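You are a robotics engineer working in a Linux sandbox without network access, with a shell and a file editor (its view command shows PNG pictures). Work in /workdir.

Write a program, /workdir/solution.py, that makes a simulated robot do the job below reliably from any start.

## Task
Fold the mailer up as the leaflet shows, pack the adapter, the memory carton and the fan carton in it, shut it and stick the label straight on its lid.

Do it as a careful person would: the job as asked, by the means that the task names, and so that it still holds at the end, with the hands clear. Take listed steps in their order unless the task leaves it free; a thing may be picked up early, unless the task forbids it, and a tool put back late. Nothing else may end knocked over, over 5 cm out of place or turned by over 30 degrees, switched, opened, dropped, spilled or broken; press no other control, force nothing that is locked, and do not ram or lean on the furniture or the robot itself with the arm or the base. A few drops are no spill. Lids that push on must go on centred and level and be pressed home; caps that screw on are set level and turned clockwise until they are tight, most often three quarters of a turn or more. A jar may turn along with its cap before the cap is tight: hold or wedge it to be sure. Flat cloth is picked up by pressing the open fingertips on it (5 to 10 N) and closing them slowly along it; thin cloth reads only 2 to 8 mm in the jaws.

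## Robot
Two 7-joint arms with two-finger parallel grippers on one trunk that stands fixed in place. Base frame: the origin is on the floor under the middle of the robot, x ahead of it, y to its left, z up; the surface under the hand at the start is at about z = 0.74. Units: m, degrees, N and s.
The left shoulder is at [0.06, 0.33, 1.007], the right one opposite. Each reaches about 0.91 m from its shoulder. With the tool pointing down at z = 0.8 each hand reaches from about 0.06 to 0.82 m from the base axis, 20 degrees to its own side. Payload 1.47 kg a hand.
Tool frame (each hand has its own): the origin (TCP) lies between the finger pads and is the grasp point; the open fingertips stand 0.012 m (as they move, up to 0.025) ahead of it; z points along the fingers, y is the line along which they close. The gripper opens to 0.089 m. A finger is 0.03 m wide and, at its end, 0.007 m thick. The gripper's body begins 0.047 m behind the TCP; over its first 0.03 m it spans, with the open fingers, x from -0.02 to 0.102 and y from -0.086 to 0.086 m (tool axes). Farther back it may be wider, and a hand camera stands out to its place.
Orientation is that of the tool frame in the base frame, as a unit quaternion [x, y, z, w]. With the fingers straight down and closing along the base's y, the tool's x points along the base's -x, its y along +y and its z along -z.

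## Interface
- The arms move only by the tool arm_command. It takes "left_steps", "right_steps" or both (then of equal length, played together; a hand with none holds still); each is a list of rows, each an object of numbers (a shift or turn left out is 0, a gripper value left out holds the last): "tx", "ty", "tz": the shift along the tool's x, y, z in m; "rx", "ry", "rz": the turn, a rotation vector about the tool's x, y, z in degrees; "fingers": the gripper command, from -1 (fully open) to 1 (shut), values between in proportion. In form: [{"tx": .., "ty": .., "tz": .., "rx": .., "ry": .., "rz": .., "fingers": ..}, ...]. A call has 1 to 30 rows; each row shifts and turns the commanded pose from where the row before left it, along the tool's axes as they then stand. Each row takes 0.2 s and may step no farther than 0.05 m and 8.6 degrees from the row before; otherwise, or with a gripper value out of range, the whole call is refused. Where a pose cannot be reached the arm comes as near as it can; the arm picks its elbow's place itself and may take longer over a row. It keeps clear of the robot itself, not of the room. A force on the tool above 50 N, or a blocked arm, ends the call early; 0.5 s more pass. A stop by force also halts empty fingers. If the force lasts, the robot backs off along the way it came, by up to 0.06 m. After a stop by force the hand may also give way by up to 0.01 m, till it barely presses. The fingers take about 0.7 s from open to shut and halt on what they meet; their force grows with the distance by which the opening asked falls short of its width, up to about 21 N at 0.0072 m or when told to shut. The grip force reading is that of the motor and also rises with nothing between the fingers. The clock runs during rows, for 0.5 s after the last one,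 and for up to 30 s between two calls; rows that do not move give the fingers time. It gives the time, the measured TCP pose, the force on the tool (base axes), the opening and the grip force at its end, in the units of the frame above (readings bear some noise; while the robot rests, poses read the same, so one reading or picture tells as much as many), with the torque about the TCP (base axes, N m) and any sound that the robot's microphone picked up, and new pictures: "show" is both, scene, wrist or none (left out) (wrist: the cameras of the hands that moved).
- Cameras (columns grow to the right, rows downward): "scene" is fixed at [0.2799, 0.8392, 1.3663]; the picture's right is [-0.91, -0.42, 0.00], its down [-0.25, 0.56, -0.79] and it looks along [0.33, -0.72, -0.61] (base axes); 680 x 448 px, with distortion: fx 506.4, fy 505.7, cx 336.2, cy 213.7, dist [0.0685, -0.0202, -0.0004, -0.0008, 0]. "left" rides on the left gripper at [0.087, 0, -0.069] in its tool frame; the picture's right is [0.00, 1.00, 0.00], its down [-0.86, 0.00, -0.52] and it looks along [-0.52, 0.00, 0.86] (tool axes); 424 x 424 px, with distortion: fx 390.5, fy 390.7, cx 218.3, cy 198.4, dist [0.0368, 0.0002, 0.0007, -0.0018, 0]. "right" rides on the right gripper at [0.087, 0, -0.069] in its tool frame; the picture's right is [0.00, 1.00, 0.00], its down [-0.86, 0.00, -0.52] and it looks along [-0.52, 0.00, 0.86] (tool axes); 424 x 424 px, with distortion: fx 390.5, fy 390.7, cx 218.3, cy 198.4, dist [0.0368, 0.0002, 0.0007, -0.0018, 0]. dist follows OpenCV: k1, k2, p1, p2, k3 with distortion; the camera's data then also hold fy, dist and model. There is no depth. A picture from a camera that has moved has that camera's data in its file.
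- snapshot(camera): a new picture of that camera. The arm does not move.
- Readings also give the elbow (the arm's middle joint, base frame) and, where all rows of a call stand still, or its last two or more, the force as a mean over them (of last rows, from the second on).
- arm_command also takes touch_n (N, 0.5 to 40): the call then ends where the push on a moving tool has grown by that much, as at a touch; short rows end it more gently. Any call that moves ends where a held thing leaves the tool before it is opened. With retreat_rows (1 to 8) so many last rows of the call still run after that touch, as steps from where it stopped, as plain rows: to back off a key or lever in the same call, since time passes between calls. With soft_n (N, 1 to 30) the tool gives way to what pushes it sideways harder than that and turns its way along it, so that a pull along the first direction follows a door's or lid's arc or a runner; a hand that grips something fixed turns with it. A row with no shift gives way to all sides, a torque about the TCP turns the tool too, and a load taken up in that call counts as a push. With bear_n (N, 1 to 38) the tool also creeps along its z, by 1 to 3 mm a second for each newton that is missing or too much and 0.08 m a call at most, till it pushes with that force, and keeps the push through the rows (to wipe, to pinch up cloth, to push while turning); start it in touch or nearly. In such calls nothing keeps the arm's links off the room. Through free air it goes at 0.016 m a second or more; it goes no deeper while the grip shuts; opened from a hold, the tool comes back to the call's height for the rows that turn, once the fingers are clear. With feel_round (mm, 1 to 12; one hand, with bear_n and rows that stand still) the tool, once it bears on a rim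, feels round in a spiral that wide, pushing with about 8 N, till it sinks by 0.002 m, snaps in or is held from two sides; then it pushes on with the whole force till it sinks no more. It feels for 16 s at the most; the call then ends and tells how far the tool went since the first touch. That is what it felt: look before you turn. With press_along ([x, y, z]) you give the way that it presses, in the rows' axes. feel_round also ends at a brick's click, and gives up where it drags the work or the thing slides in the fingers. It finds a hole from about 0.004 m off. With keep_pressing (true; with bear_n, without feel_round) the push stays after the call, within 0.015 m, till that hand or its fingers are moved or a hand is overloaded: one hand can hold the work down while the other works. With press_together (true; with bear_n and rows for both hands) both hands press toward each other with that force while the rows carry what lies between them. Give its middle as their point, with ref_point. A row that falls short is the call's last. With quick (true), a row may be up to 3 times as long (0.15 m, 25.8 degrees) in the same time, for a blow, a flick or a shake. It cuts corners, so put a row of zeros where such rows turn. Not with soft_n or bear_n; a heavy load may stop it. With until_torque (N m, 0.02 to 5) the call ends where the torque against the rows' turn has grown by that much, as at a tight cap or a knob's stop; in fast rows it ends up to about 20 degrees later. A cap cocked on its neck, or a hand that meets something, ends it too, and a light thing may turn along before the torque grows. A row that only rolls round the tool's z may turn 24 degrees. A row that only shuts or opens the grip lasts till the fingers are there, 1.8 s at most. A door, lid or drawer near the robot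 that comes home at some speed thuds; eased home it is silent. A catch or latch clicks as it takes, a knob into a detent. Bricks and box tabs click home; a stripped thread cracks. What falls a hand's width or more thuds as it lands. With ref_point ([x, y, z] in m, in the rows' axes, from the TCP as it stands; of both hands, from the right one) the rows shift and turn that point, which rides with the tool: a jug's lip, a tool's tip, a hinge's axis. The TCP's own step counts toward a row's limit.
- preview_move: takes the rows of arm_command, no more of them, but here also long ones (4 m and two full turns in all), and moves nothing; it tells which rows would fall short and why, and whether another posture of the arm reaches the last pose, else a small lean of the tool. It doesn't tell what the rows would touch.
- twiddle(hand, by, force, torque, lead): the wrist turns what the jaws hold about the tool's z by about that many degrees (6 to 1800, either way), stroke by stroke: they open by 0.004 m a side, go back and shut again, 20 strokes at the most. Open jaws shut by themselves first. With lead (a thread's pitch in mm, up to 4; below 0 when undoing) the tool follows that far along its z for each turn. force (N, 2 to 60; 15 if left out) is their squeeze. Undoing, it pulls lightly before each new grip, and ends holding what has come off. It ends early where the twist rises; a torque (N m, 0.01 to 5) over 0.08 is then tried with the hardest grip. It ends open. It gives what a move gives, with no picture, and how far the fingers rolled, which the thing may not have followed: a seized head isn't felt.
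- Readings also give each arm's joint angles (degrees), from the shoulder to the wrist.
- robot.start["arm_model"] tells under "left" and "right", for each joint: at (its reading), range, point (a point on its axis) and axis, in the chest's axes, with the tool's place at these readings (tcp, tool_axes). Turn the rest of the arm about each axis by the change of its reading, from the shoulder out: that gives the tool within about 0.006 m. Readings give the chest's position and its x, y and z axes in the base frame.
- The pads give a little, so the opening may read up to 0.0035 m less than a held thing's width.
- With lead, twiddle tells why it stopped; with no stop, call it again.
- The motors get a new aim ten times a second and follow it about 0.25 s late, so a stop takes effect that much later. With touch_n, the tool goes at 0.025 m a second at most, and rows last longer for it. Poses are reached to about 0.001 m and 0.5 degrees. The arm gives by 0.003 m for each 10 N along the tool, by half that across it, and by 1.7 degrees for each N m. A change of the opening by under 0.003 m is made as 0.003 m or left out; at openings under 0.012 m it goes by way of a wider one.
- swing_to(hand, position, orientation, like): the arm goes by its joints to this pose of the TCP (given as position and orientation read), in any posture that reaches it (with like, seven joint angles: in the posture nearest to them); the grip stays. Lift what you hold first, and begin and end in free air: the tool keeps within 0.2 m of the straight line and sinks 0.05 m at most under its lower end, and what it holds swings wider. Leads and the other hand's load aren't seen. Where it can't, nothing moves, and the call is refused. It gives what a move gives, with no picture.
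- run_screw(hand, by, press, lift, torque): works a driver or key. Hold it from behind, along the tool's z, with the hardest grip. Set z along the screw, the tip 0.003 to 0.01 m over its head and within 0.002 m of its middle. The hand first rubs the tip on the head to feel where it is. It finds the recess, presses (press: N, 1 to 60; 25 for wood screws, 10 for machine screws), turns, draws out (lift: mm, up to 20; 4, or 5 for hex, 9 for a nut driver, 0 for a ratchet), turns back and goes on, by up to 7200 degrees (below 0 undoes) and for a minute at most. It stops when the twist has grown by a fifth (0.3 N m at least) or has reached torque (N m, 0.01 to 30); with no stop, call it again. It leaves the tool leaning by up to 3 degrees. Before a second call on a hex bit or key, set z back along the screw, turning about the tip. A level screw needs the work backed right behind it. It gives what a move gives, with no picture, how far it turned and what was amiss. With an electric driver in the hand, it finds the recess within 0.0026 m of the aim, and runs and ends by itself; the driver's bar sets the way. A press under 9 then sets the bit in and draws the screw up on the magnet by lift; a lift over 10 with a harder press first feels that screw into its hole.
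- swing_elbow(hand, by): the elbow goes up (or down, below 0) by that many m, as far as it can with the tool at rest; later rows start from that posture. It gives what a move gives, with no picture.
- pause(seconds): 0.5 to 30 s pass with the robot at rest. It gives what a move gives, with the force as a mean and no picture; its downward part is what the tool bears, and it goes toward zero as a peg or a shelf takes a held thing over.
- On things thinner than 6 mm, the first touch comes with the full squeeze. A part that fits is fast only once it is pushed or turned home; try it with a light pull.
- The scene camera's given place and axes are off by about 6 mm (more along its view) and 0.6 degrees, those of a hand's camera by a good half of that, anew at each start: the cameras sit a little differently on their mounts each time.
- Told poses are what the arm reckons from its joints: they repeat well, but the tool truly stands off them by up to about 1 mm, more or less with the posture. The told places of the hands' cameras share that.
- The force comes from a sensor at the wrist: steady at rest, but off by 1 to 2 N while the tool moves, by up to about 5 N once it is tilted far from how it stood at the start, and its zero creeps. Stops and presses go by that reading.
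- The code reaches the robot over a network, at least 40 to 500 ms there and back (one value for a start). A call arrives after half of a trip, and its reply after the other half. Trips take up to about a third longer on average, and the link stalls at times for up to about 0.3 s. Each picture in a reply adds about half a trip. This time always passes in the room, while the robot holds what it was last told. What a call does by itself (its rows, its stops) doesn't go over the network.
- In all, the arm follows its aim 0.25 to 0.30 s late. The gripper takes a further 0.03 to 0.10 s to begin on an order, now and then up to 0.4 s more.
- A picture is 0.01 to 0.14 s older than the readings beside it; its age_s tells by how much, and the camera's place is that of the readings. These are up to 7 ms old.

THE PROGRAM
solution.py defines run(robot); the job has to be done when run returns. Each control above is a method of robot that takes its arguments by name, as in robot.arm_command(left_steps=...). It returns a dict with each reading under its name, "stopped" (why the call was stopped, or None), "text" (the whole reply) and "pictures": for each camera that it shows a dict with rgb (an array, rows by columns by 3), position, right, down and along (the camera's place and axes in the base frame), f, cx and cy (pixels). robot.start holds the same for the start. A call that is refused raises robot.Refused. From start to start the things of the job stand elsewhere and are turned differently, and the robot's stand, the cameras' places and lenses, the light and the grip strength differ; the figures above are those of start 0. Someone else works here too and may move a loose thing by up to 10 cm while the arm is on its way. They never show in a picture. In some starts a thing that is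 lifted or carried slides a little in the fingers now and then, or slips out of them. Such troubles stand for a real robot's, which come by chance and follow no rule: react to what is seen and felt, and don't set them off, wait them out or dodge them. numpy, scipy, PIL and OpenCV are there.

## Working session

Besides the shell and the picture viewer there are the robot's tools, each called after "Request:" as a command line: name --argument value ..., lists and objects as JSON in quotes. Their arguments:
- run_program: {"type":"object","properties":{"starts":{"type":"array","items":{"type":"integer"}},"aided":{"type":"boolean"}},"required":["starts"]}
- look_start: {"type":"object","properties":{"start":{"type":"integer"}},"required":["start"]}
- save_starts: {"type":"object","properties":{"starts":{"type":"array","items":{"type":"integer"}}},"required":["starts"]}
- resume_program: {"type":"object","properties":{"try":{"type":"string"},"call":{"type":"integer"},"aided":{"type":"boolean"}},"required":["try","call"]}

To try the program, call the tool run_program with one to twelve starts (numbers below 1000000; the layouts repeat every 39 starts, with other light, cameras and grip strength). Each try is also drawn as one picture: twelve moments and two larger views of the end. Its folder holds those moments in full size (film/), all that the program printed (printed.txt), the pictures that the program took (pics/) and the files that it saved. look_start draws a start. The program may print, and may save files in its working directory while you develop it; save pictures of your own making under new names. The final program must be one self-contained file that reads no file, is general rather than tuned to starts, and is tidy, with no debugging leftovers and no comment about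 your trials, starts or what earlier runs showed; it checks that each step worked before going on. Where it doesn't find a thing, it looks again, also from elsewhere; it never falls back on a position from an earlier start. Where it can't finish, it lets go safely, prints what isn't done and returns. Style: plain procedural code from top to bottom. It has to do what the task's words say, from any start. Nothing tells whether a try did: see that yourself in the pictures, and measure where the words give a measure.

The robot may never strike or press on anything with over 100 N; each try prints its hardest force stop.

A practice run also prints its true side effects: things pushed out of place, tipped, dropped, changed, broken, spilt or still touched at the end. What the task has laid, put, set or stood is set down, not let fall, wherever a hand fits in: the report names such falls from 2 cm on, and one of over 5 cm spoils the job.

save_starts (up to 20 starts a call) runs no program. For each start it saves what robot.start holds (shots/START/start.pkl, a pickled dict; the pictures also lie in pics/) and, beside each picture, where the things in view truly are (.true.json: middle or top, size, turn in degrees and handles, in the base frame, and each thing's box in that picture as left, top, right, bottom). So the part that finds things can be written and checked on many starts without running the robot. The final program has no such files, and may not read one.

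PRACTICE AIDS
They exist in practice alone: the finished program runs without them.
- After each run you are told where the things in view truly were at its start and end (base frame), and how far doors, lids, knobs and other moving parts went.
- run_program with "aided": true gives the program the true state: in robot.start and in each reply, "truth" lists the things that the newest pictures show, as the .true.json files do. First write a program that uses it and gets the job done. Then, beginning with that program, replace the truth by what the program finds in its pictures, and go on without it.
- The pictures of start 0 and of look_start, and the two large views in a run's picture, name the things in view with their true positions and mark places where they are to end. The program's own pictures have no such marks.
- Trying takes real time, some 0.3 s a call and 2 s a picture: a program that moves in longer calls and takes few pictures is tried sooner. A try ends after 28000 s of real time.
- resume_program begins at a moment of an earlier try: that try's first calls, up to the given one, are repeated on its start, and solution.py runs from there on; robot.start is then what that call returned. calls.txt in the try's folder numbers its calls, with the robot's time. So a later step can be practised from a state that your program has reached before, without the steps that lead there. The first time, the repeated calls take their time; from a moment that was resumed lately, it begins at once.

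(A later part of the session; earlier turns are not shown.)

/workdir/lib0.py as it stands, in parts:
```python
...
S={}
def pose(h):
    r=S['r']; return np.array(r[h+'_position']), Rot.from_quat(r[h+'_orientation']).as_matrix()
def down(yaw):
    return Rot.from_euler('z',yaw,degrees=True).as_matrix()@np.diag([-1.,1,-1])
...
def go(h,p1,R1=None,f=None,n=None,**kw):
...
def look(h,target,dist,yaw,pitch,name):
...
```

Request:
run_program --starts '[6]' --aided true

```text
start 6: the program ran to its end; ended at 22 s after 20 calls; force stops 0; side effects: none; picture: runs/004_start6/film.png
truly, at the start (base frame, m): mailer middle [0.421, 0.153, 0.741], turned -80.0 degrees; adapter middle [0.408, 0.443, 0.758], turned 98.0 degrees; mailer inside top [0.425, 0.154, 0.743], turned -80.0 degrees; memory carton middle [0.483, 0.454, 0.754], turned 98.0 degrees; fan carton middle [0.564, 0.465, 0.755], turned 98.0 degrees; label middle [0.695, -0.173, 0.815], turned -103.0 degrees; mailer right outer wall middle [0.442, 0.03, 0.741], turned to -0.0 degrees (shut 90.0, open 0.0); mailer right wall top middle [0.448, -0.005, 0.741], turned to 0.0 degrees (shut 90.0, open 0.0); mailer right inner wall middle [0.453, -0.038, 0.741], turned to 0.0 degrees (shut 90.0, open 0.0); mailer right back ear middle [0.528, 0.054, 0.741], turned to 0.0 degrees (shut 90.0, open 0.0); mailer right front ear middle [0.352, 0.023, 0.741], turned to -0.0 degrees (shut 90.0, open 0.0); mailer back wall middle [0.51, 0.168, 0.741], turned to -0.0 degrees (shut 90.0, open 0.0); mailer right lid wing middle [0.616, 0.08, 0.741], turned to 0.0 degrees (shut 90.0, open 0.0); mailer front wall middle [0.332, 0.138, 0.741], turned to -0.0 degrees (shut 90.0, open 0.0); mailer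 lid middle [0.597, 0.183, 0.741], turned to -0.0 degrees (shut 90.0, open 0.0); grey work tray middle [0.489, 0.454, 0.744], turned 98.0 degrees
truly, at the end (base frame, m): label middle [0.695, -0.173, 0.815], turned -103.0 degrees; mailer leaflet middle [0.899, 0.218, 0.873], turned -85.0 degrees; blue plug middle [0.503, -0.432, 0.744], turned 10.0 degrees; red plug middle [0.549, -0.423, 0.745], turned 10.0 degrees; yellow plug middle [0.595, -0.413, 0.746], turned 10.0 degrees; green plug middle [0.641, -0.404, 0.744], turned 10.0 degrees
truly, parts that move: mailer right outer wall turns from 90 (shut) to 0 (open) degrees: -0 at the start, -0 to -0 on the way, -0 at the end; mailer right wall top turns from 90 (shut) to 0 (open) degrees: 0 at the start, 0 to 0 on the way, 0 at the end; mailer right inner wall turns from 90 (shut) to 0 (open) degrees: 0 at the start, 0 to 0 on the way, 0 at the end; mailer right back ear turns from 90 (shut) to 0 (open) degrees: 0 at the start, 0 to 0 on the way, 0 at the end; mailer right front ear turns from 90 (shut) to 0 (open) degrees: -0 at the start, -0 to -0 on the way, -0 at the end; mailer back wall turns from 90 (shut) to 0 (open) degrees: -0 at the start, -0 to -0 on the way, -0 at the end; mailer right lid wing turns from 90 (shut) to 0 (open) degrees: 0 at the start, 0 to 0 on the way, 0 at the end; mailer front wall turns from 90 (shut) to 0 (open) degrees: -0 at the start, -0 to -0 on the way, -0 at the end
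3.3]
left err [ 0.0007 -0.0007 -0.0002] 0.2 None [0.0, -0.1, 0.2] [-73.5, -31.6, 80.5, 115.1, 30.8, 94.5, 175.5]
left err [-0.0009 -0.0001 -0.0001] 0.3 None [0.5, -0.2, 0.2] [-94.8, -39.3, 85.6, 108.7, 33.1, 98.3, 159.9]
left err [ 0.0007 -0.0002 -0.0001] 0.4 None [0.1, 0.4, 0.1] [-92.8, -58.7, 85.9, 89.0, 56.7, 114.8, 175.5]
left err [ 0.0001 -0.0009 -0.0011] 0.3 None [0.1, -0.1, 0.2] [-134.0, -61.6, 99.0, 57.0, 57.2, 119.3, 167.6]
left err [-0.0002  0.0011 -0.0002] 0.3 None [-0.3, -0.1, -0.3] [-114.5, -55.5, 73.8, 117.0, 35.0, 99.0, 123.4]
left err [ 0.0001  0.0026 -0.0003] 0.5 None [-0.3, -0.2, -0.1] [-145.5, -66.6, 101.6, 63.2, 70.1, 78.5, 153.4]
left err [-0.0012  0.0005 -0.0008] 0.3 None [0.0, -0.3, 0.0] [-136.1, -68.6, 100.8, 58.3, 69.1, 78.8, 166.9]
left err [-0.0461 -0.0001 -0.0729] 0.3 None [0.5, 0.0, 0.7] [-152.2, -72.3, 93.5, 31.1, 78.6, 89.4, 175.9]
left err [-0.0421 -0.1217 -0.0641] 0.5 None [-0.3, -0.1, -0.1] [-155.2, -71.7, 93.9, 28.8, 79.1, 89.8, 175.1]
{'name': 'mailer', 'centre': [0.421, 0.153, 0.741], 'size': [0.186, 0.118, 0.003], 'yaw': -80.0, 'tilt': 0, 'foot_top_z': [0.74, 0.743]}
{'name': 'mailer inside', 'top': [0.425, 0.154, 0.743], 'size': [0.142, 0.091], 'yaw': -80.0}
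{'name': 'label', 'centre': [0.695, -0.173, 0.815], 'size': [0.102, 0.092, 0.0], 'yaw': -103.0, 'tilt': 0, 'foot_top_z': [0.814, 0.816]}
{'name': 'mailer leaflet', 'centre': [0.899, 0.218, 0.873], 'size': [0.42, 0.193, 0.265], 'yaw': -85.0, 'tilt': 0, 'foot_top_z': [0.74, 1.005]}
{'name': 'mailer tuck flap', 'centre': [0.681, 0.198, 0.741], 'handles': [[0.701, 0.201, 0.741]], 'moves': 'turns', 'axis': [0.17, -0.99, 0.0], 'pivot': [0.654, 0.193, 0.741], 'now': -0.0, 'shut_open': [90.0, 0.0]}
{'name': 'mailer lid', 'centre': [0.597, 0.183, 0.741], 'moves': 'turns', 'axis': [0.17, -0.99, 0.0], 'pivot': [0.541, 0.174, 0.741], 'now': -0.0, 'shut_open': [90.0, 0.0]}
{'name': 'mailer right lid wing', 'centre': [0.616, 0.08, 0.741], 'handles': [[0.632, 0.059, 0.741]], 'moves': 'turns', 'axis': [-0.99, -0.17, 0.0], 'pivot': [0.61, 0.102, 0.741], 'now': 0.0, 'shut_open': [90.0, 0.0]}
{'name': 'mailer back wall', 'centre': [0.51, 0.168, 0.741], 'moves': 'turns', 'axis': [0.17, -0.99, 0.0], 'pivot': [0.479, 0.163, 0.741], 'now': -0.0, 'shut_open': [90.0, 0.0]}
{'name': 'mailer right back ear', 'centre': [0.528, 0.054, 0.741], 'handles': [[0.528, 0.032, 0.741]], 'moves': 'turns', 'axis': [-0.99, -0.17, 0.0], 'pivot': [0.526, 0.08, 0.741], 'now': 0.0, 'shut_open': [90.0, 0.0]}
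```

```bash
cd /workdir/runs/004_start6; python3 -c "
import cv2,numpy as np
a=[cv2.rotate(cv2.imread(f'leaf{n}.png'),cv2.ROTATE_180) for n in range(4)]
cv2.imwrite('/workdir/v/a.png',cv2.resize(np.vstack([np.hstack(a[:2]),np.hstack(a[2:])]),None,fx=1.8,fy=1.8,interpolation=cv2.INTER_CUBIC))
a=[cv2.imread(f'top{n}.png') for n in range(4)]
cv2.imwrite('/workdir/v/b.png',cv2.resize(np.vstack([np.hstack(a[:2]),np.hstack(a[2:])]),None,fx=1.5,fy=1.5,interpolation=cv2.INTER_CUBIC))
"
```

```text
(no output)
```

View /workdir/v/a.png

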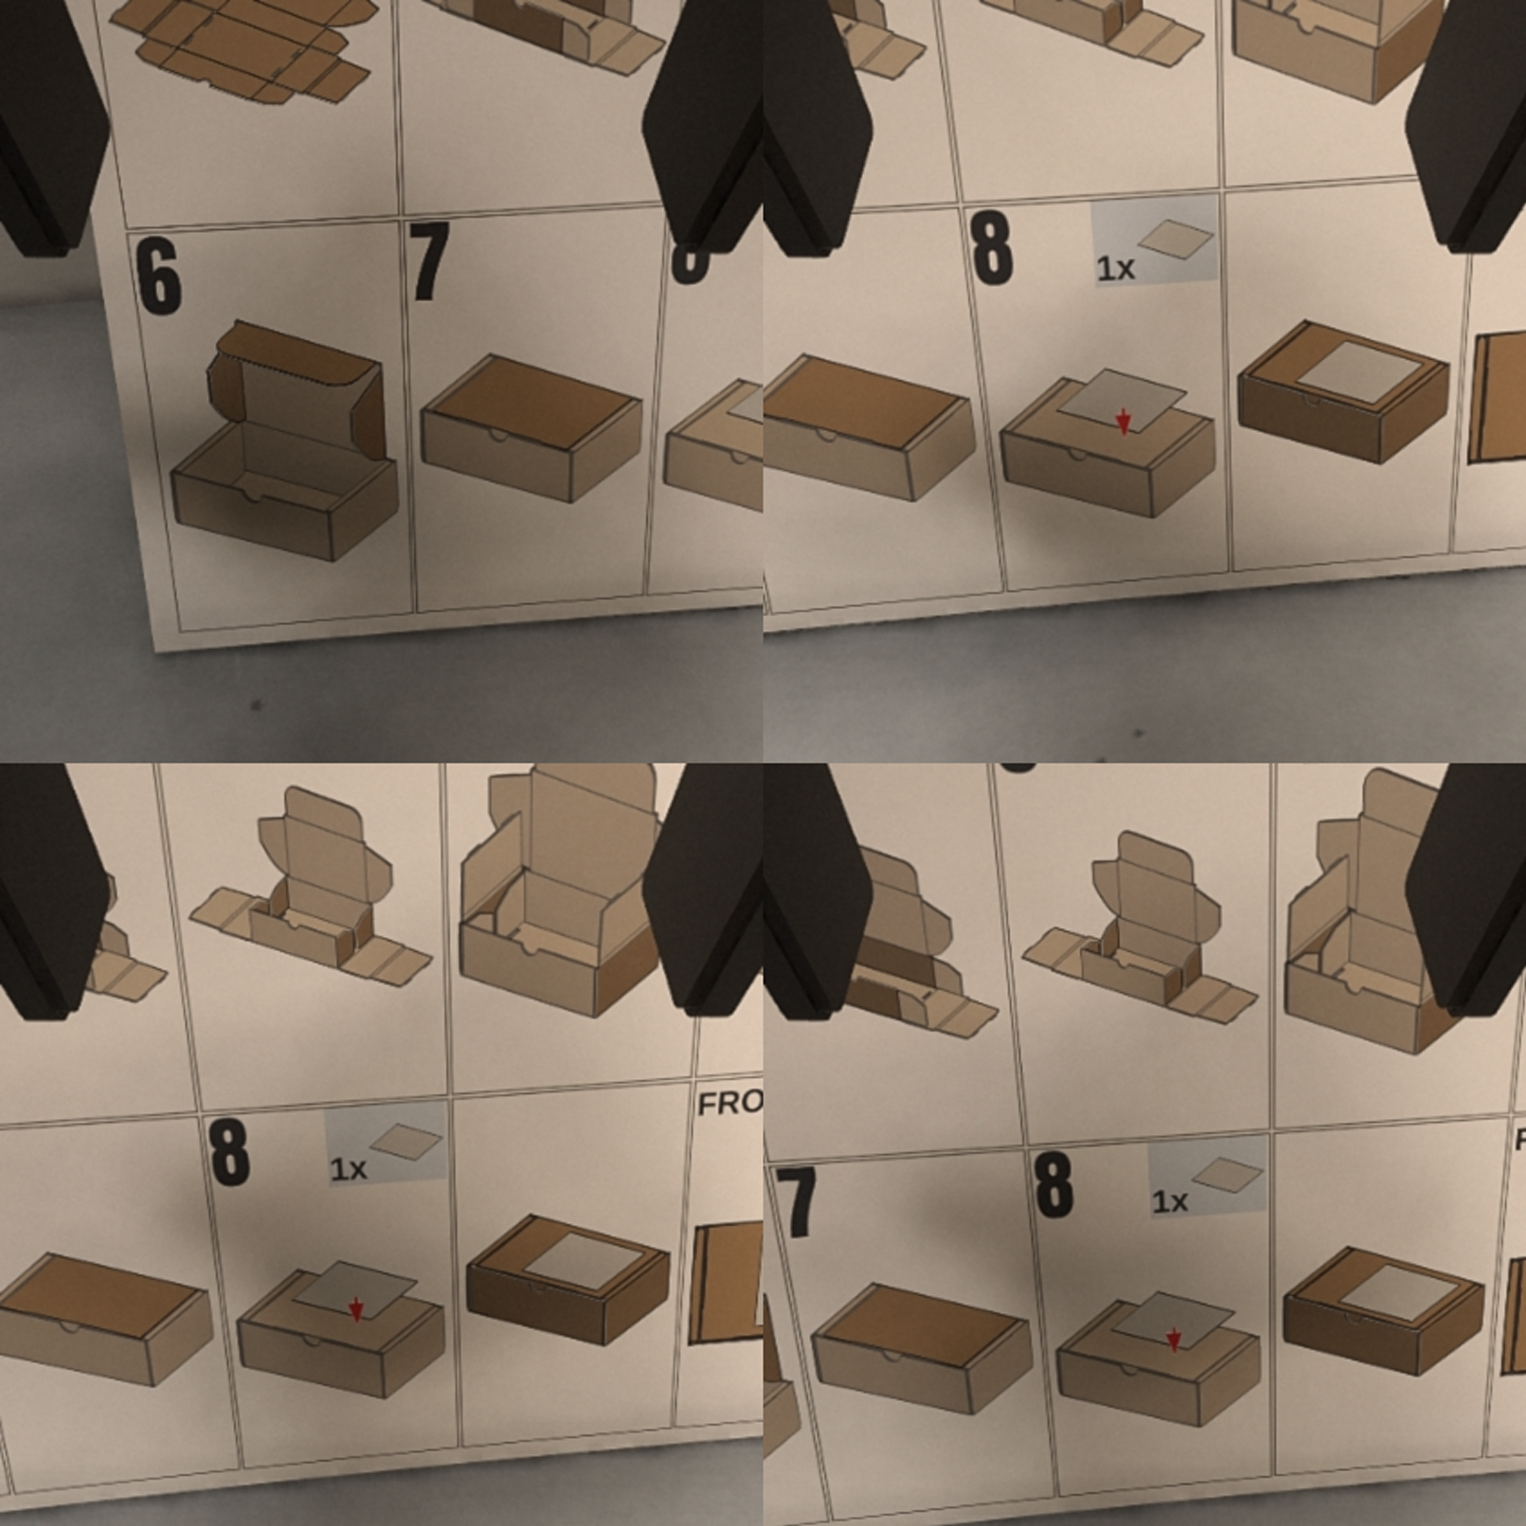

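View /workdir/v/b.png

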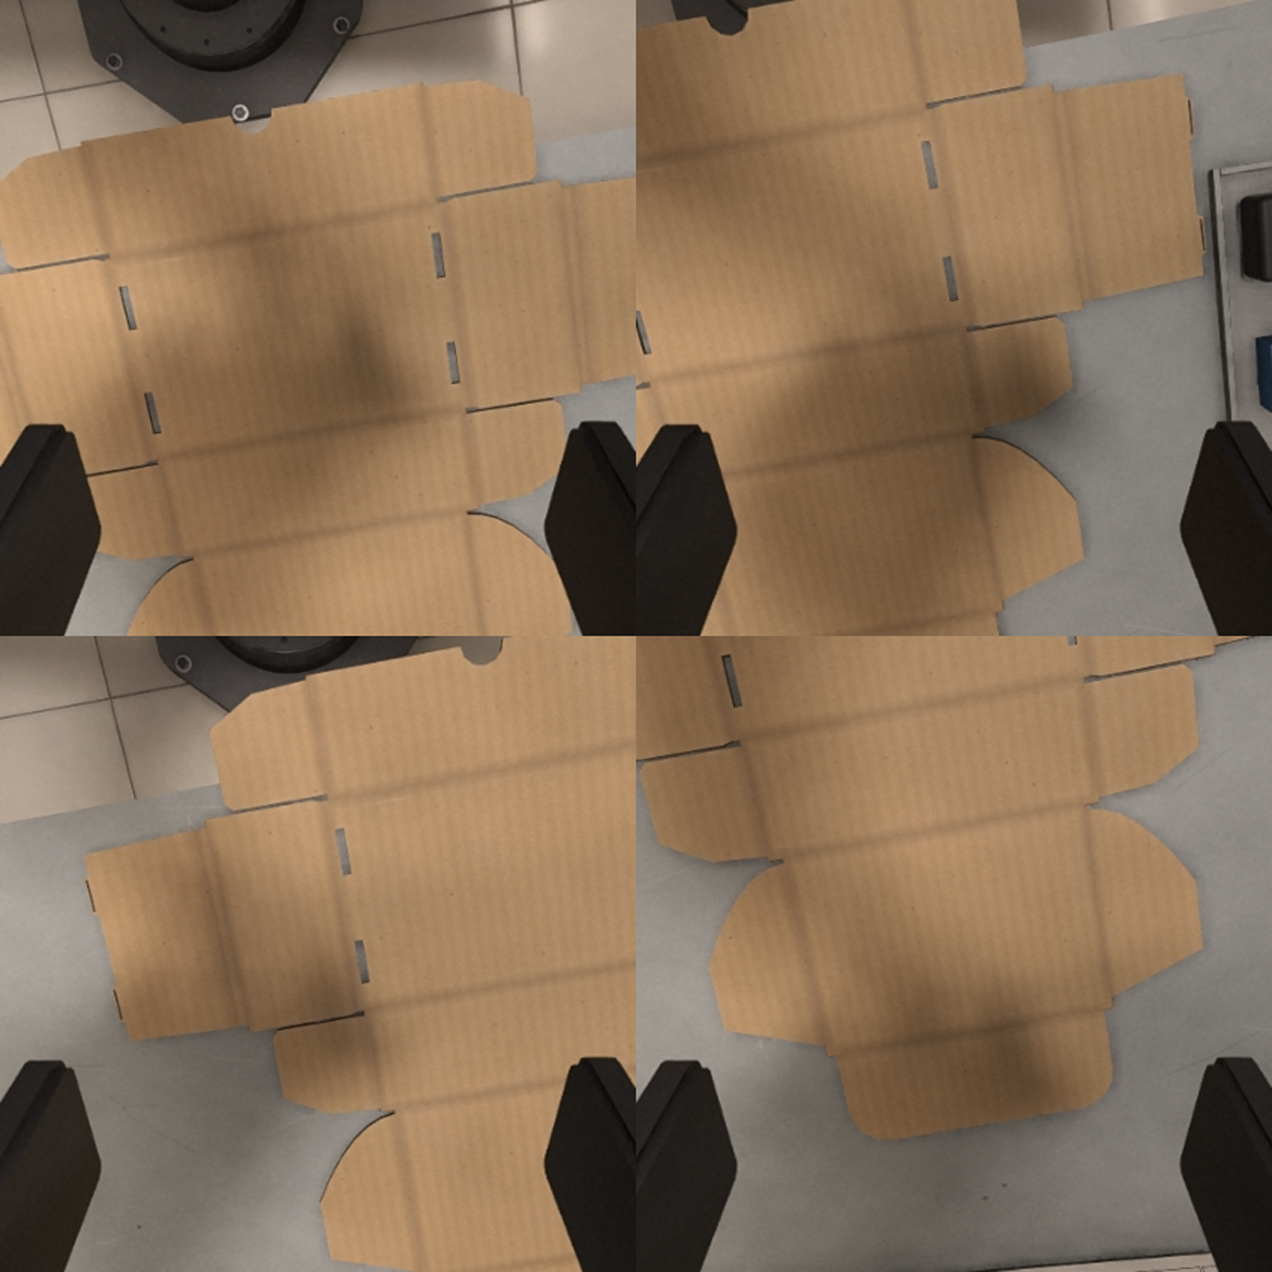

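```bash
cd /workdir; cat > tools/geo.py <<'E'
import json,pickle,numpy as np,cv2
from collections import defaultdict
np.set_printoptions(precision=1,suppress=True)
A=defaultdict(list)
for s in range(39):
    T={}
    for c in ('scene','left','right'):
        for t in json.load(open(f'shots/{s}/pics/000_{c}.true.json'))['things']: T[t['name']]=t
    m=T['mailer'];c=np.array(m['centre']);c[2]=.74
    # refine yaw
    y=np.radians(m['yaw'])
    R=np.array([[np.cos(y),-np.sin(y),0],[np.sin(y),np.cos(y),0],[0,0,1]])
    for n,t in T.items():
        if n.startswith('mailer '):
            for k in ('centre','pivot','top'):
                if k in t: A[n,k].append((np.array(t[k])-c)@R*1000)
            if 'handles' in t: A[n,'handle'].append((np.array(t['handles'][0])-c)@R*1000)
for k in sorted(A): print(k,len(A[k]),np.mean(A[k],0),np.std(A[k],0))
E
python3 tools/geo.py
cat > tools/rect.py <<'E'
import pickle,numpy as np,cv2
def project(pic,P):
    d=P-pic['position']; x=d@pic['right'];y=d@pic['down'];z=d@pic['along']
    x=x/z;y=y/z;k1,k2,p1,p2,k3=pic['dist'];r=x*x+y*y;g=1+k1*r+k2*r*r+k3*r**3
    return np.stack([pic['f']*(x*g+2*p1*x*y+p2*(r+2*x*x))+pic['cx'],pic['fy']*(y*g+p1*(r+2*y*y)+2*p2*x*y)+pic['cy']],-1)
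if __name__=='__main__':
    c=np.array([0.421,0.153,0.743]);y=np.radians(-80.2)
    R=np.array([[np.cos(y),-np.sin(y),0],[np.sin(y),np.cos(y),0],[0,0,1]])
    k=3
    X,Y=np.meshgrid(np.arange(-250*k,250*k)/k,np.arange(310*k,-140*k,-1)/k)
    P=c+np.stack([X,Y,0*X],-1)/1000@R.T
    out=np.zeros(X.shape+(3,),np.uint8);best=np.full(X.shape,1e9)
    for i in range(4):
        pic=pickle.load(open(f'runs/004_start6/top{i}.pkl','rb'))
        uv=project(pic,P).astype(np.float32)
        im=cv2.remap(pic['rgb'][...,::-1],uv[...,0],uv[...,1],cv2.INTER_CUBIC)
        d=np.hypot(uv[...,0]-212,uv[...,1]-170); d[(uv[...,1]>275)&(abs(uv[...,0]-215)>140)]=1e9;d[(uv<1).any(-1)|(uv>422).any(-1)]=1e9
        m=d<best;out[m]=im[m];best[m]=d[m]
    o2=out.copy()
    for x in range(-250,250,10): cv2.line(o2,((x+250)*k,0),((x+250)*k,2000),(255,0,0) if x%50 else (0,0,255),1)
    for y in range(-140,310,10): cv2.line(o2,(0,(310-y)*k),(2000,(310-y)*k),(255,0,0) if y%50 else (0,0,255),1)
    out=cv2.addWeighted(out,.8,o2,.2,0)
    for x in range(-250,250,50): cv2.putText(out,str(x),((x+250)*k,15),0,.5,(255,255,255))
    for y in range(-100,310,50): cv2.putText(out,str(y),(0,(310-y)*k),0,.5,(255,255,255))
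    cv2.imwrite('v/a.png',out)
E
python3 tools/rect.py
```

```text
('mailer back wall', 'centre') 24 [ 0.3 90.7  1. ] [0.5 0.5 0. ]
('mailer back wall', 'pivot') 24 [ 0.2 59.   1. ] [0.4 0.4 0. ]
('mailer front wall', 'centre') 36 [ -0.1 -90.1   1. ] [0.6 0.4 0. ]
('mailer front wall', 'pivot') 36 [ -0.1 -59.    1. ] [0.5 0.4 0. ]
('mailer inside', 'top') 39 [-0.   4.1  3. ] [0.5 0.3 0. ]
('mailer left back ear', 'centre') 4 [-116.1   89.2    1. ] [0.3 0.4 0. ]
('mailer left back ear', 'handle') 4 [-136.8   85.2    1. ] [0.4 0.7 0. ]
('mailer left back ear', 'pivot') 4 [-89.9  91.4   1. ] [0.4 0.6 0. ]
('mailer left front ear', 'centre') 26 [-116.3  -89.1    1. ] [0.7 0.7 0. ]
('mailer left front ear', 'handle') 26 [-136.9  -85.2    1. ] [0.6 0.7 0. ]
('mailer left front ear', 'pivot') 26 [-89.9 -91.2   1. ] [0.6 0.6 0. ]
('mailer left inner wall', 'centre') 25 [-194.1   -0.     1. ] [0.5 1.  0. ]
('mailer left inner wall', 'handle') 25 [-217.5   -0.1    1. ] [0.5 1.  0. ]
('mailer left inner wall', 'pivot') 25 [-163.2   -0.1    1. ] [0.4 0.9 0. ]
('mailer left lid wing', 'centre') 1 [-104.   181.8    1. ] [0. 0. 0.]
('mailer left lid wing', 'handle') 1 [-126.5  193.3    1. ] [0. 0. 0.]
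('mailer left lid wing', 'pivot') 1 [-80.5 178.4   1. ] [0. 0. 0.]
('mailer left outer wall', 'centre') 18 [-125.2    0.1    1. ] [0.4 0.6 0. ]
('mailer left outer wall', 'pivot') 18 [-93.3   0.1   1. ] [0.4 0.5 0. ]
('mailer left wall top', 'centre') 25 [-159.8   -0.1    1. ] [0.4 0.7 0. ]
('mailer left wall top', 'pivot') 25 [-156.3   -0.1    1. ] [0.5 0.7 0. ]
('mailer lid', 'centre') 5 [  0.1 179.4   1. ] [1.2 0.5 0. ]
('mailer lid', 'pivot') 5 [ -0.1 121.8   1. ] [0.6 0.4 0. ]
('mailer right back ear', 'centre') 34 [116.2  89.1   1. ] [0.5 0.7 0. ]
('mailer right back ear', 'handle') 34 [136.9  85.1   1. ] [0.6 0.8 0. ]
('mailer right back ear', 'pivot') 34 [90.  91.2  1. ] [0.6 0.5 0. ]
('mailer right front ear', 'centre') 39 [116.1 -89.2   1. ] [0.6 0.6 0. ]
('mailer right front ear', 'handle') 39 [136.9 -85.2   1. ] [0.6 0.8 0. ]
('mailer right front ear', 'pivot') 39 [ 89.8 -91.3   1. ] [0.6 0.6 0. ]
('mailer right inner wall', 'centre') 37 [194.1   0.    1. ] [0.3 1.  0. ]
('mailer right inner wall', 'handle') 37 [217.5  -0.1   1. ] [0.4 1.1 0. ]
('mailer right inner wall', 'pivot') 37 [163.1  -0.1   1. ] [0.4 0.9 0. ]
('mailer right lid wing', 'centre') 9 [105.7 180.    1. ] [0.9 0.5 0. ]
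('mailer right lid wing', 'handle') 9 [128.2 192.    1. ] [1.1 0.6 0. ]
('mailer right lid wing', 'pivot') 9 [ 82.2 177.7   1. ] [1.1 0.3 0. ]
('mailer right outer wall', 'centre') 39 [125.   0.   1.] [0.3 0.8 0. ]
('mailer right outer wall', 'pivot') 39 [93.3 -0.   1. ] [0.4 0.6 0. ]
('mailer right wall top', 'centre') 39 [159.8  -0.1   1. ] [0.5 0.8 0. ]
('mailer right wall top', 'pivot') 39 [156.4  -0.1   1. ] [0.3 0.8 0. ]
```

View /workdir/v/a.png

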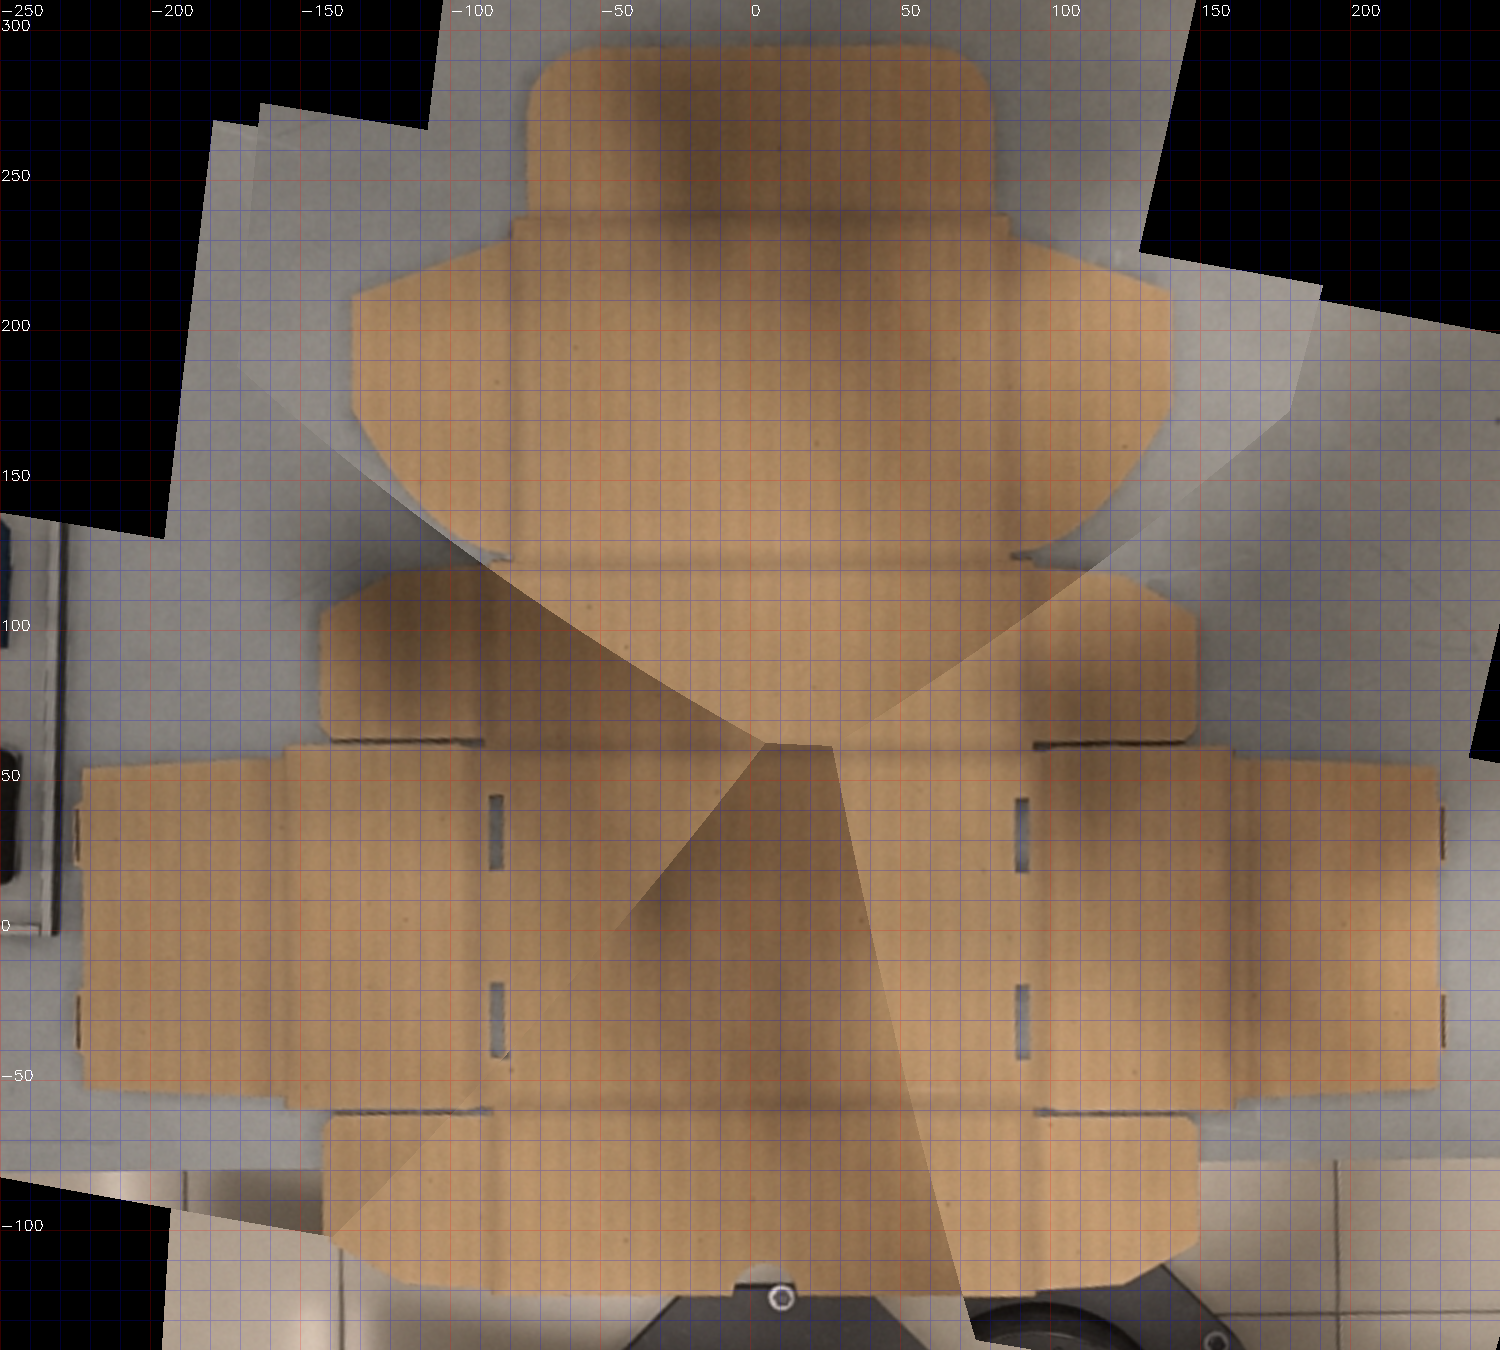

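View /workdir/runs/004_start6/film.png

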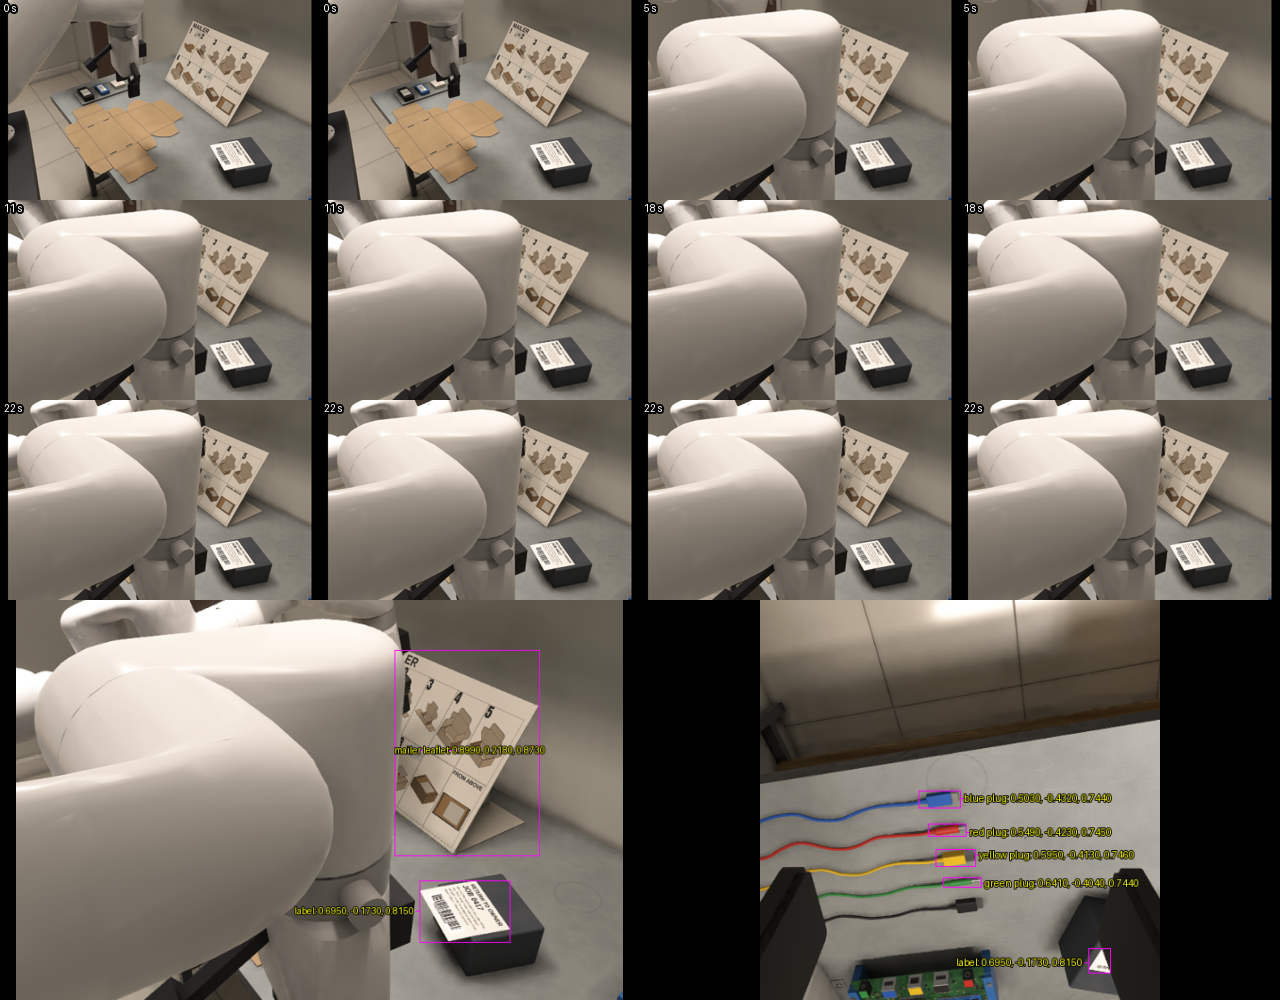

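```bash
cd /workdir; cat lib0.py > solution.py; cat >> solution.py <<'E'
def run(robot):
    S['robot']=robot; S['r']=robot.start
    go('left',[0.40,0.3,1.15],down(0))
    z=np.array([0,1.,0]);x=np.array([0,0,1.]);R=np.stack([x,np.cross(z,x),z],1)
    r=robot.swing_to(hand='right',position=[0.42,0.0,0.88],orientation=Rot.from_matrix(R).as_quat().tolist());S['r']=r
    print(r['text'])
    k=0
    for roll in (0,90,180):
        Rr=R@Rot.from_euler('z',roll,degrees=True).as_matrix()
        S['r']=robot.swing_to(hand='right',position=[0.42,0.0,0.88],orientation=Rot.from_matrix(Rr).as_quat().tolist())
        for f in (-1,0,1):
            if roll==0: continue
            S['r']=robot.arm_command(right_steps=[dict(fingers=f)]*3)
            r=look('left',[0.42,-0.03,0.88],0.26,-90,89,f'g{k}')
            pickle.dump({a:b for a,b in r.items() if a!='pictures'},open(f'r{k}.pkl','wb'));k+=1
            print(r['right_width'])
    r=robot.snapshot(camera='scene')
E
```

```text
(no output)
```

Request:
run_program --starts '[35]'

```text
start 35: the program crashed; ended at 12 s after 7 calls; force stops 0; side effects: none; picture: runs/005_start35/film.png
truly, at the start (base frame, m): mailer middle [0.515, -0.001, 0.741], turned -88.0 degrees; adapter middle [0.61, 0.336, 0.758], turned -87.0 degrees; mailer inside top [0.519, 0.0, 0.743], turned -88.0 degrees; memory carton middle [0.534, 0.332, 0.754], turned -87.0 degrees; fan carton middle [0.453, 0.327, 0.755], turned -87.0 degrees; label middle [0.628, -0.253, 0.815], turned -58.0 degrees; mailer right front ear middle [0.429, -0.119, 0.741], turned to -0.0 degrees (shut 90.0, open 0.0); mailer right outer wall middle [0.518, -0.126, 0.741], turned to -0.0 degrees (shut 90.0, open 0.0); mailer right wall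 top middle [0.52, -0.16, 0.741], turned to 0.0 degrees (shut 90.0, open 0.0); mailer right inner wall middle [0.521, -0.195, 0.741], turned to 0.0 degrees (shut 90.0, open 0.0); mailer front wall middle [0.425, -0.003, 0.741], turned to 0.0 degrees (shut 90.0, open 0.0); mailer right back ear middle [0.607, -0.114, 0.741], turned to 0.0 degrees (shut 90.0, open 0.0); label feeder middle [0.66, -0.234, 0.777], turned -58.0 degrees; mailer back wall middle [0.605, 0.002, 0.741], turned to -0.0 degrees (shut 90.0, open 0.0); mailer left inner wall middle [0.509, 0.193, 0.741], turned to 0.0 degrees (shut 90.0, open 0.0); mailer left wall top middle [0.51, 0.159, 0.741], turned to 0.0 degrees (shut 90.0, open 0.0)
truly, at the end (base frame, m): mailer middle [0.515, -0.001, 0.741], turned -88.0 degrees; adapter middle [0.61, 0.336, 0.758], turned -87.0 degrees; mailer inside top [0.519, 0.0, 0.743], turned -88.0 degrees; memory carton middle [0.534, 0.332, 0.754], turned -87.0 degrees; fan carton middle [0.453, 0.327, 0.755], turned -87.0 degrees; label middle [0.628, -0.253, 0.815], turned -58.0 degrees; mailer front wall middle [0.425, -0.003, 0.741], turned to 0.0 degrees (shut 90.0, open 0.0); mailer left front ear middle [0.422, 0.113, 0.741], turned to -0.0 degrees (shut 90.0, open 0.0); mailer right front ear middle [0.429, -0.119, 0.741], turned to -0.0 degrees (shut 90.0, open 0.0); mailer left outer wall middle [0.511, 0.124, 0.741], turned to -0.0 degrees (shut 90.0, open 0.0); mailer right outer wall middle [0.518, -0.126, 0.741], turned to -0.0 degrees (shut 90.0, open 0.0); mailer left wall top middle [0.51, 0.159, 0.741], turned to 0.0 degrees (shut 90.0, open 0.0); mailer back wall middle [0.605, 0.002, 0.741], turned to -0.0 degrees (shut 90.0, open 0.0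); mailer right wall top middle [0.52, -0.16, 0.741], turned to 0.0 degrees (shut 90.0, open 0.0); mailer left inner wall middle [0.509, 0.193, 0.741], turned to 0.0 degrees (shut 90.0, open 0.0); mailer left back ear middle [0.6, 0.118, 0.741], turned to 0.0 degrees (shut 90.0, open 0.0)
truly, parts that move: mailer right front ear turns from 90 (shut) to 0 (open) degrees: -0 at the start, -0 to -0 on the way, -0 at the end; mailer right outer wall turns from 90 (shut) to 0 (open) degrees: -0 at the start, -0 to -0 on the way, -0 at the end; mailer right wall top turns from 90 (shut) to 0 (open) degrees: 0 at the start, 0 to 0 on the way, 0 at the end; mailer right inner wall turns from 90 (shut) to 0 (open) degrees: 0 at the start, 0 to 0 on the way, 0 at the end; mailer front wall turns from 90 (shut) to 0 (open) degrees: 0 at the start, 0 to 0 on the way, 0 at the end; mailer right back ear turns from 90 (shut) to 0 (open) degrees: 0 at the start, 0 to 0 on the way, 0 at the end; mailer back wall turns from 90 (shut) to 0 (open) degrees: -0 at the start, -0 to -0 on the way, -0 at the end; mailer left inner wall turns from 90 (shut) to 0 (open) degrees: 0 at the start, 0 to 0 on the way, 0 at the end
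left err [-0.0011  0.0002 -0.0002] 0.4 None [-0.3, -0.2, 0.4] [66.3, -36.4, -38.9, 109.3, -22.2, 99.4, -150.5]
clock: 3.9
left_position: [0.399, 0.3, 1.1497]
left_orientation: [-0.002, 1.0, -0.001, 0.002]
left_contact_force: [-0.2, 0.0, 0.2]
left_torque: [0.0, -0.03, 0.0]
left_width: 0.0887
left_grasp_force: 0.1
left_joint angles: [66.4, -36.2, -39.0, 109.2, -22.2, 99.5, -150.5]
left_elbow: [0.0339, 0.4719, 1.2681]
right_position: [0.4195, 0.0, 0.88]
right_orientation: [-0.5, -0.498, -0.5, 0.502]
right_contact_force: [-0.5, 0.6, 0.3]
right_torque: [-0.05, 0.0, -0.08]
right_width: 0.0887
right_grasp_force: 0.2
right_joint angles: [120.6, -78.1, -103.8, 140.3, 57.4, 20.8, -151.6]
right_elbow: [0.251, -0.5531, 1.0551]
chest position: [-0.0003, 0.0001, 1.007]
chest axes: [[1.0, 0.0001, 0.0001], [-0.0001, 1.0, 0.0], [-0.0001, 0.0, 1.0]]
left err [-0.0057  0.089   0.0259] 22.2 None [-0.2, -0.1, 0.0] [175.4, -43.3, -93.3, 76.4, -46.3, 121.4, -175.3]
Traceback (most recent call last):
  File "solution.py", line 54, in run
    print(r['right_width'])
          ~^^^^^^^^^^^^^^^
KeyError: 'right_width'
```

```bash
cd /workdir; cat > tools/zero.py <<'E'
import pickle,numpy as np
from scipy.spatial.transform import Rotation as Rot
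np.set_printoptions(precision=4,suppress=True)
for s in (0,5):
  st=pickle.load(open(f'shots/{s}/start.pkl','rb'))
  for h in ('left','right'):
    m=st['arm_model'][h];P=np.array(m['point']+[m['tcp']]);A=np.array(m['axis']+m['tool_axes'])
    for j in range(7):
        R=Rot.from_rotvec(-A[j]/np.linalg.norm(A[j])*np.radians(m['at'][j])).as_matrix()
        P[j+1:]=P[j]+(P[j+1:]-P[j])@R.T;A[j+1:]=A[j+1:]@R.T
    print(h);print(np.hstack([P,A[:8]]));print(A[8:])
E
python3 tools/zero.py
```

```text
left
[[ 0.06    0.33    0.      0.      0.     -1.    ]
 [ 0.06    0.33    0.      0.      1.      0.    ]
 [ 0.06    0.33    0.293  -0.     -0.     -0.9999]
 [ 0.1125  0.33    0.293   0.      1.      0.    ]
 [ 0.035   0.3301  0.6356 -0.0001 -0.     -1.    ]
 [ 0.035   0.3301  0.6356  0.0001  1.     -0.0001]
 [-0.041   0.3301  0.7326 -0.0001 -0.0001 -1.    ]
 [-0.041   0.3302  0.8824 -1.     -0.0001  0.0001]]
[[ 0.0001 -1.      0.0001]
 [ 0.0001  0.0001  1.    ]]
right
[[ 0.06   -0.33    0.      0.      0.      1.    ]
 [ 0.06   -0.33    0.     -0.      1.      0.    ]
 [ 0.06   -0.33    0.293   0.     -0.      1.    ]
 [ 0.1126 -0.33    0.293  -0.0001  1.     -0.    ]
 [ 0.0351 -0.33    0.6355  0.0001  0.      1.    ]
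 [ 0.0351 -0.33    0.6355 -0.0001  1.     -0.    ]
 [-0.0409 -0.33    0.7325  0.      0.      1.    ]
 [-0.0408 -0.33    0.8823 -1.     -0.0002  0.    ]]
[[ 0.0002 -1.      0.    ]
 [ 0.      0.      1.    ]]
left
[[ 0.06    0.33    0.      0.      0.     -1.    ]
 [ 0.06    0.33    0.     -0.0001  1.      0.    ]
 [ 0.06    0.33    0.293   0.     -0.0001 -1.    ]
 [ 0.1125  0.33    0.293  -0.0001  1.     -0.0001]
 [ 0.035   0.3301  0.6355 -0.     -0.0001 -1.    ]
 [ 0.035   0.3301  0.6355 -0.0001  1.0001 -0.0001]
 [-0.041   0.33    0.7324 -0.     -0.0001 -1.    ]
 [-0.041   0.33    0.8822 -1.     -0.0002  0.    ]]
[[ 0.0002 -1.      0.0001]
 [ 0.      0.0001  1.    ]]
right
[[ 0.06   -0.33    0.      0.      0.      1.    ]
 [ 0.06   -0.33    0.     -0.      1.      0.    ]
 [ 0.06   -0.3301  0.293   0.      0.      1.    ]
 [ 0.1125 -0.33    0.293  -0.0001  1.     -0.    ]
 [ 0.035  -0.33    0.6355  0.0002 -0.      1.    ]
 [ 0.035  -0.33    0.6355 -0.      1.     -0.    ]
 [-0.0409 -0.33    0.7326  0.0002  0.      1.    ]
 [-0.0409 -0.33    0.8824 -1.     -0.      0.0002]]
[[ 0.     -1.      0.    ]
 [ 0.0002  0.      1.    ]]
```

```bash
cd /workdir; cat > kin.py <<'E'
PT=np.array([[0,0,0],[0,0,0],[0,0,.293],[.0525,0,.293],[-.025,0,.6355],[-.025,0,.6355],[-.101,0,.7325],[-.101,0,.8823]])
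LO=np.radians([-175,-116,-175,-3,-175,-95,-175]);HI=np.radians([175,118,175,181,175,178,175])
SIDE={'left':1,'right':-1}
def fk(h,q):
    s=-SIDE[h];R=np.eye(3);p=np.array([.06,-.33*s,1.007]);P=[];A=[]
    for j in range(7):
        P.append(p)
        if j%2: 
            c,n=np.cos(q[j]),np.sin(q[j]);A.append(R[:,1]);R=R@np.array([[c,0,n],[0,1,0],[-n,0,c]])
        else:
            c,n=np.cos(q[j]),s*np.sin(q[j]);A.append(s*R[:,2]);R=R@np.array([[c,-n,0],[n,c,0],[0,0,1]])
        p=p+R@(PT[j+1]-PT[j])
    P=np.array(P);A=np.array(A)
    return p,R*[-1,-1,1],np.vstack([np.cross(A,p-P).T,A.T]),P
def rotvec(R):
    return cv2.Rodrigues(R)[0].ravel()
def ik(h,p1,R1,q,it=60):
    q=np.array(q,float)
    for i in range(it):
        p,R,J,P=fk(h,q);e=np.r_[p1-p,.3*rotvec(R1@R.T)]
        n=np.linalg.norm(e)
        if n<2e-4: return q
        J[3:]*=.3
        d=J.T@np.linalg.solve(J@J.T+(1e-5+.3*n*n)*np.eye(6),e)
        q=np.clip(q+d*min(1,.4/abs(d).max()),LO+.03,HI-.03)
    return None
def postures(h,p,R,n=30,seed=0):
    rng=np.random.default_rng(seed);out=[]
    for i in range(n):
        q=ik(h,p,R,np.radians([rng.uniform(-100,120),rng.uniform(-40,60),rng.uniform(-70,70),rng.uniform(50,130),rng.uniform(-120,120),rng.uniform(0,110),rng.uniform(-160,160)]))
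        if q is not None: out.append(q)
    return out
E
cat lib0.py kin.py > /tmp/t.py; cat >> /tmp/t.py <<'E'
import time
st=pickle.load(open('shots/0/start.pkl','rb'))
for h in SIDE: print(fk(h,np.radians(st[h+'_joint angles']))[:2],st[h+'_position'])
t=time.time()
for q in postures('left',np.array([.42,0,1.1]),down(-90)): print(np.degrees(q).round(), fk('left',q)[3][3])
print(time.time()-t)
E
python3 /tmp/t.py
cat lib0.py kin.py > solution.py; cat >> solution.py <<'E'
def swing(h,p,R):
    qs=postures(h,np.array(p),R)
    q=min(qs,key=lambda q:np.sum(((2*q-LO-HI)/(HI-LO))**4)-fk(h,q)[3][3][2])
    S['r']=S['robot'].swing_to(hand=h,position=list(map(float,p)),orientation=Rot.from_matrix(R).as_quat().tolist(),like=np.degrees(q).tolist())
    print(np.degrees(q).round(),S['r'][h+'_joint angles'],S['r']['clock'])
def run(robot):
    S['robot']=robot; S['r']=robot.start
    go('left',[0.40,0.3,1.15],down(0))
    z=np.array([0,1.,0]);x=np.array([0,0,1.]);R=np.stack([x,np.cross(z,x),z],1)
    k=0
    Rl=down(180)@Rot.from_euler('y',31,degrees=True).as_matrix()
    swing('left',np.array([.42,-0.02,1.18])-Rl@[.087,0,-.069],Rl)
    for roll in (90,180):
        Rr=R@Rot.from_euler('z',roll,degrees=True).as_matrix()
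        swing('right',[0.42,0.03,0.9],Rr)
        for f in (-1,0,1):
            S['r']=r=robot.arm_command(right_steps=[dict(fingers=f)]*3)
            r=dict(r);r['pictures']=robot.snapshot(camera='left')['pictures']
            pickle.dump(r,open(f'r{k}.pkl','wb'));k+=1
            print(r['right_width'])
    r=robot.snapshot(camera='scene')
E
```

```text
(array([0.4147, 0.43  , 1.0506]), array([[-1.    ,  0.0014,  0.0008],
       [ 0.0014,  1.    ,  0.0002],
       [-0.0008,  0.0002, -1.    ]])) [0.4146, 0.4302, 1.0503]
(array([ 0.5281, -0.0098,  0.9948]), array([[-1.    ,  0.001 ,  0.0015],
       [ 0.001 ,  1.    ,  0.0016],
       [-0.0015,  0.0016, -1.    ]])) [0.5278, -0.0103, 0.9942]
[118.  15. -86.  92.  15.  87. 121.] [0.0695 0.2356 1.2891]
[-27.   8.  75.  92.  -8.  86. 138.] [0.1308 0.3091 1.2954]
[ 23.   3.  20.  92.  -1.  85. 133.] [0.1101 0.289  1.2975]
[ 44.   2.  -2.  92.   0.  85. 132.] [0.1075 0.2861 1.2976]
[ 94.   4. -54.  92.   3.  85. 130.] [0.0987 0.2761 1.2972]
[-17.   5.  62.  92.  -4.  85. 136.] [0.1206 0.2997 1.2968]
[ 28.   2.  15.  92.  -1.  85. 133.] [0.1095 0.2883 1.2975]
[ 20.   3.  23.  92.  -1.  85. 133.] [0.1107 0.2895 1.2975]
[-74. -56.  68.  88.  54. 110.  95.] [0.0436 0.0945 1.1883]
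[ 90.   4. -50.  92.   3.  85. 130.] [0.0997 0.2773 1.2973]
[ 20.   3.  23.  92.  -1.  85. 133.] [0.1106 0.2895 1.2975]
[-18.   5.  64.  92.  -5.  85. 136.] [0.1214 0.3004 1.2968]
[ 81.   3. -40.  92.   2.  85. 131.] [0.102  0.28   1.2974]
[-63. -12.  97.  92.  12.  87. 123.] [0.0759 0.2457 1.292 ]
[ 32.   2.  10.  92.  -0.  85. 133.] [0.109  0.2877 1.2975]
[-79.  -5. 119.  92.   4.  85. 129.] [0.096  0.273  1.2969]
[-18.   5.  64.  92.  -5.  85. 136.] [0.1213 0.3003 1.2968]
0.11535954475402832
```

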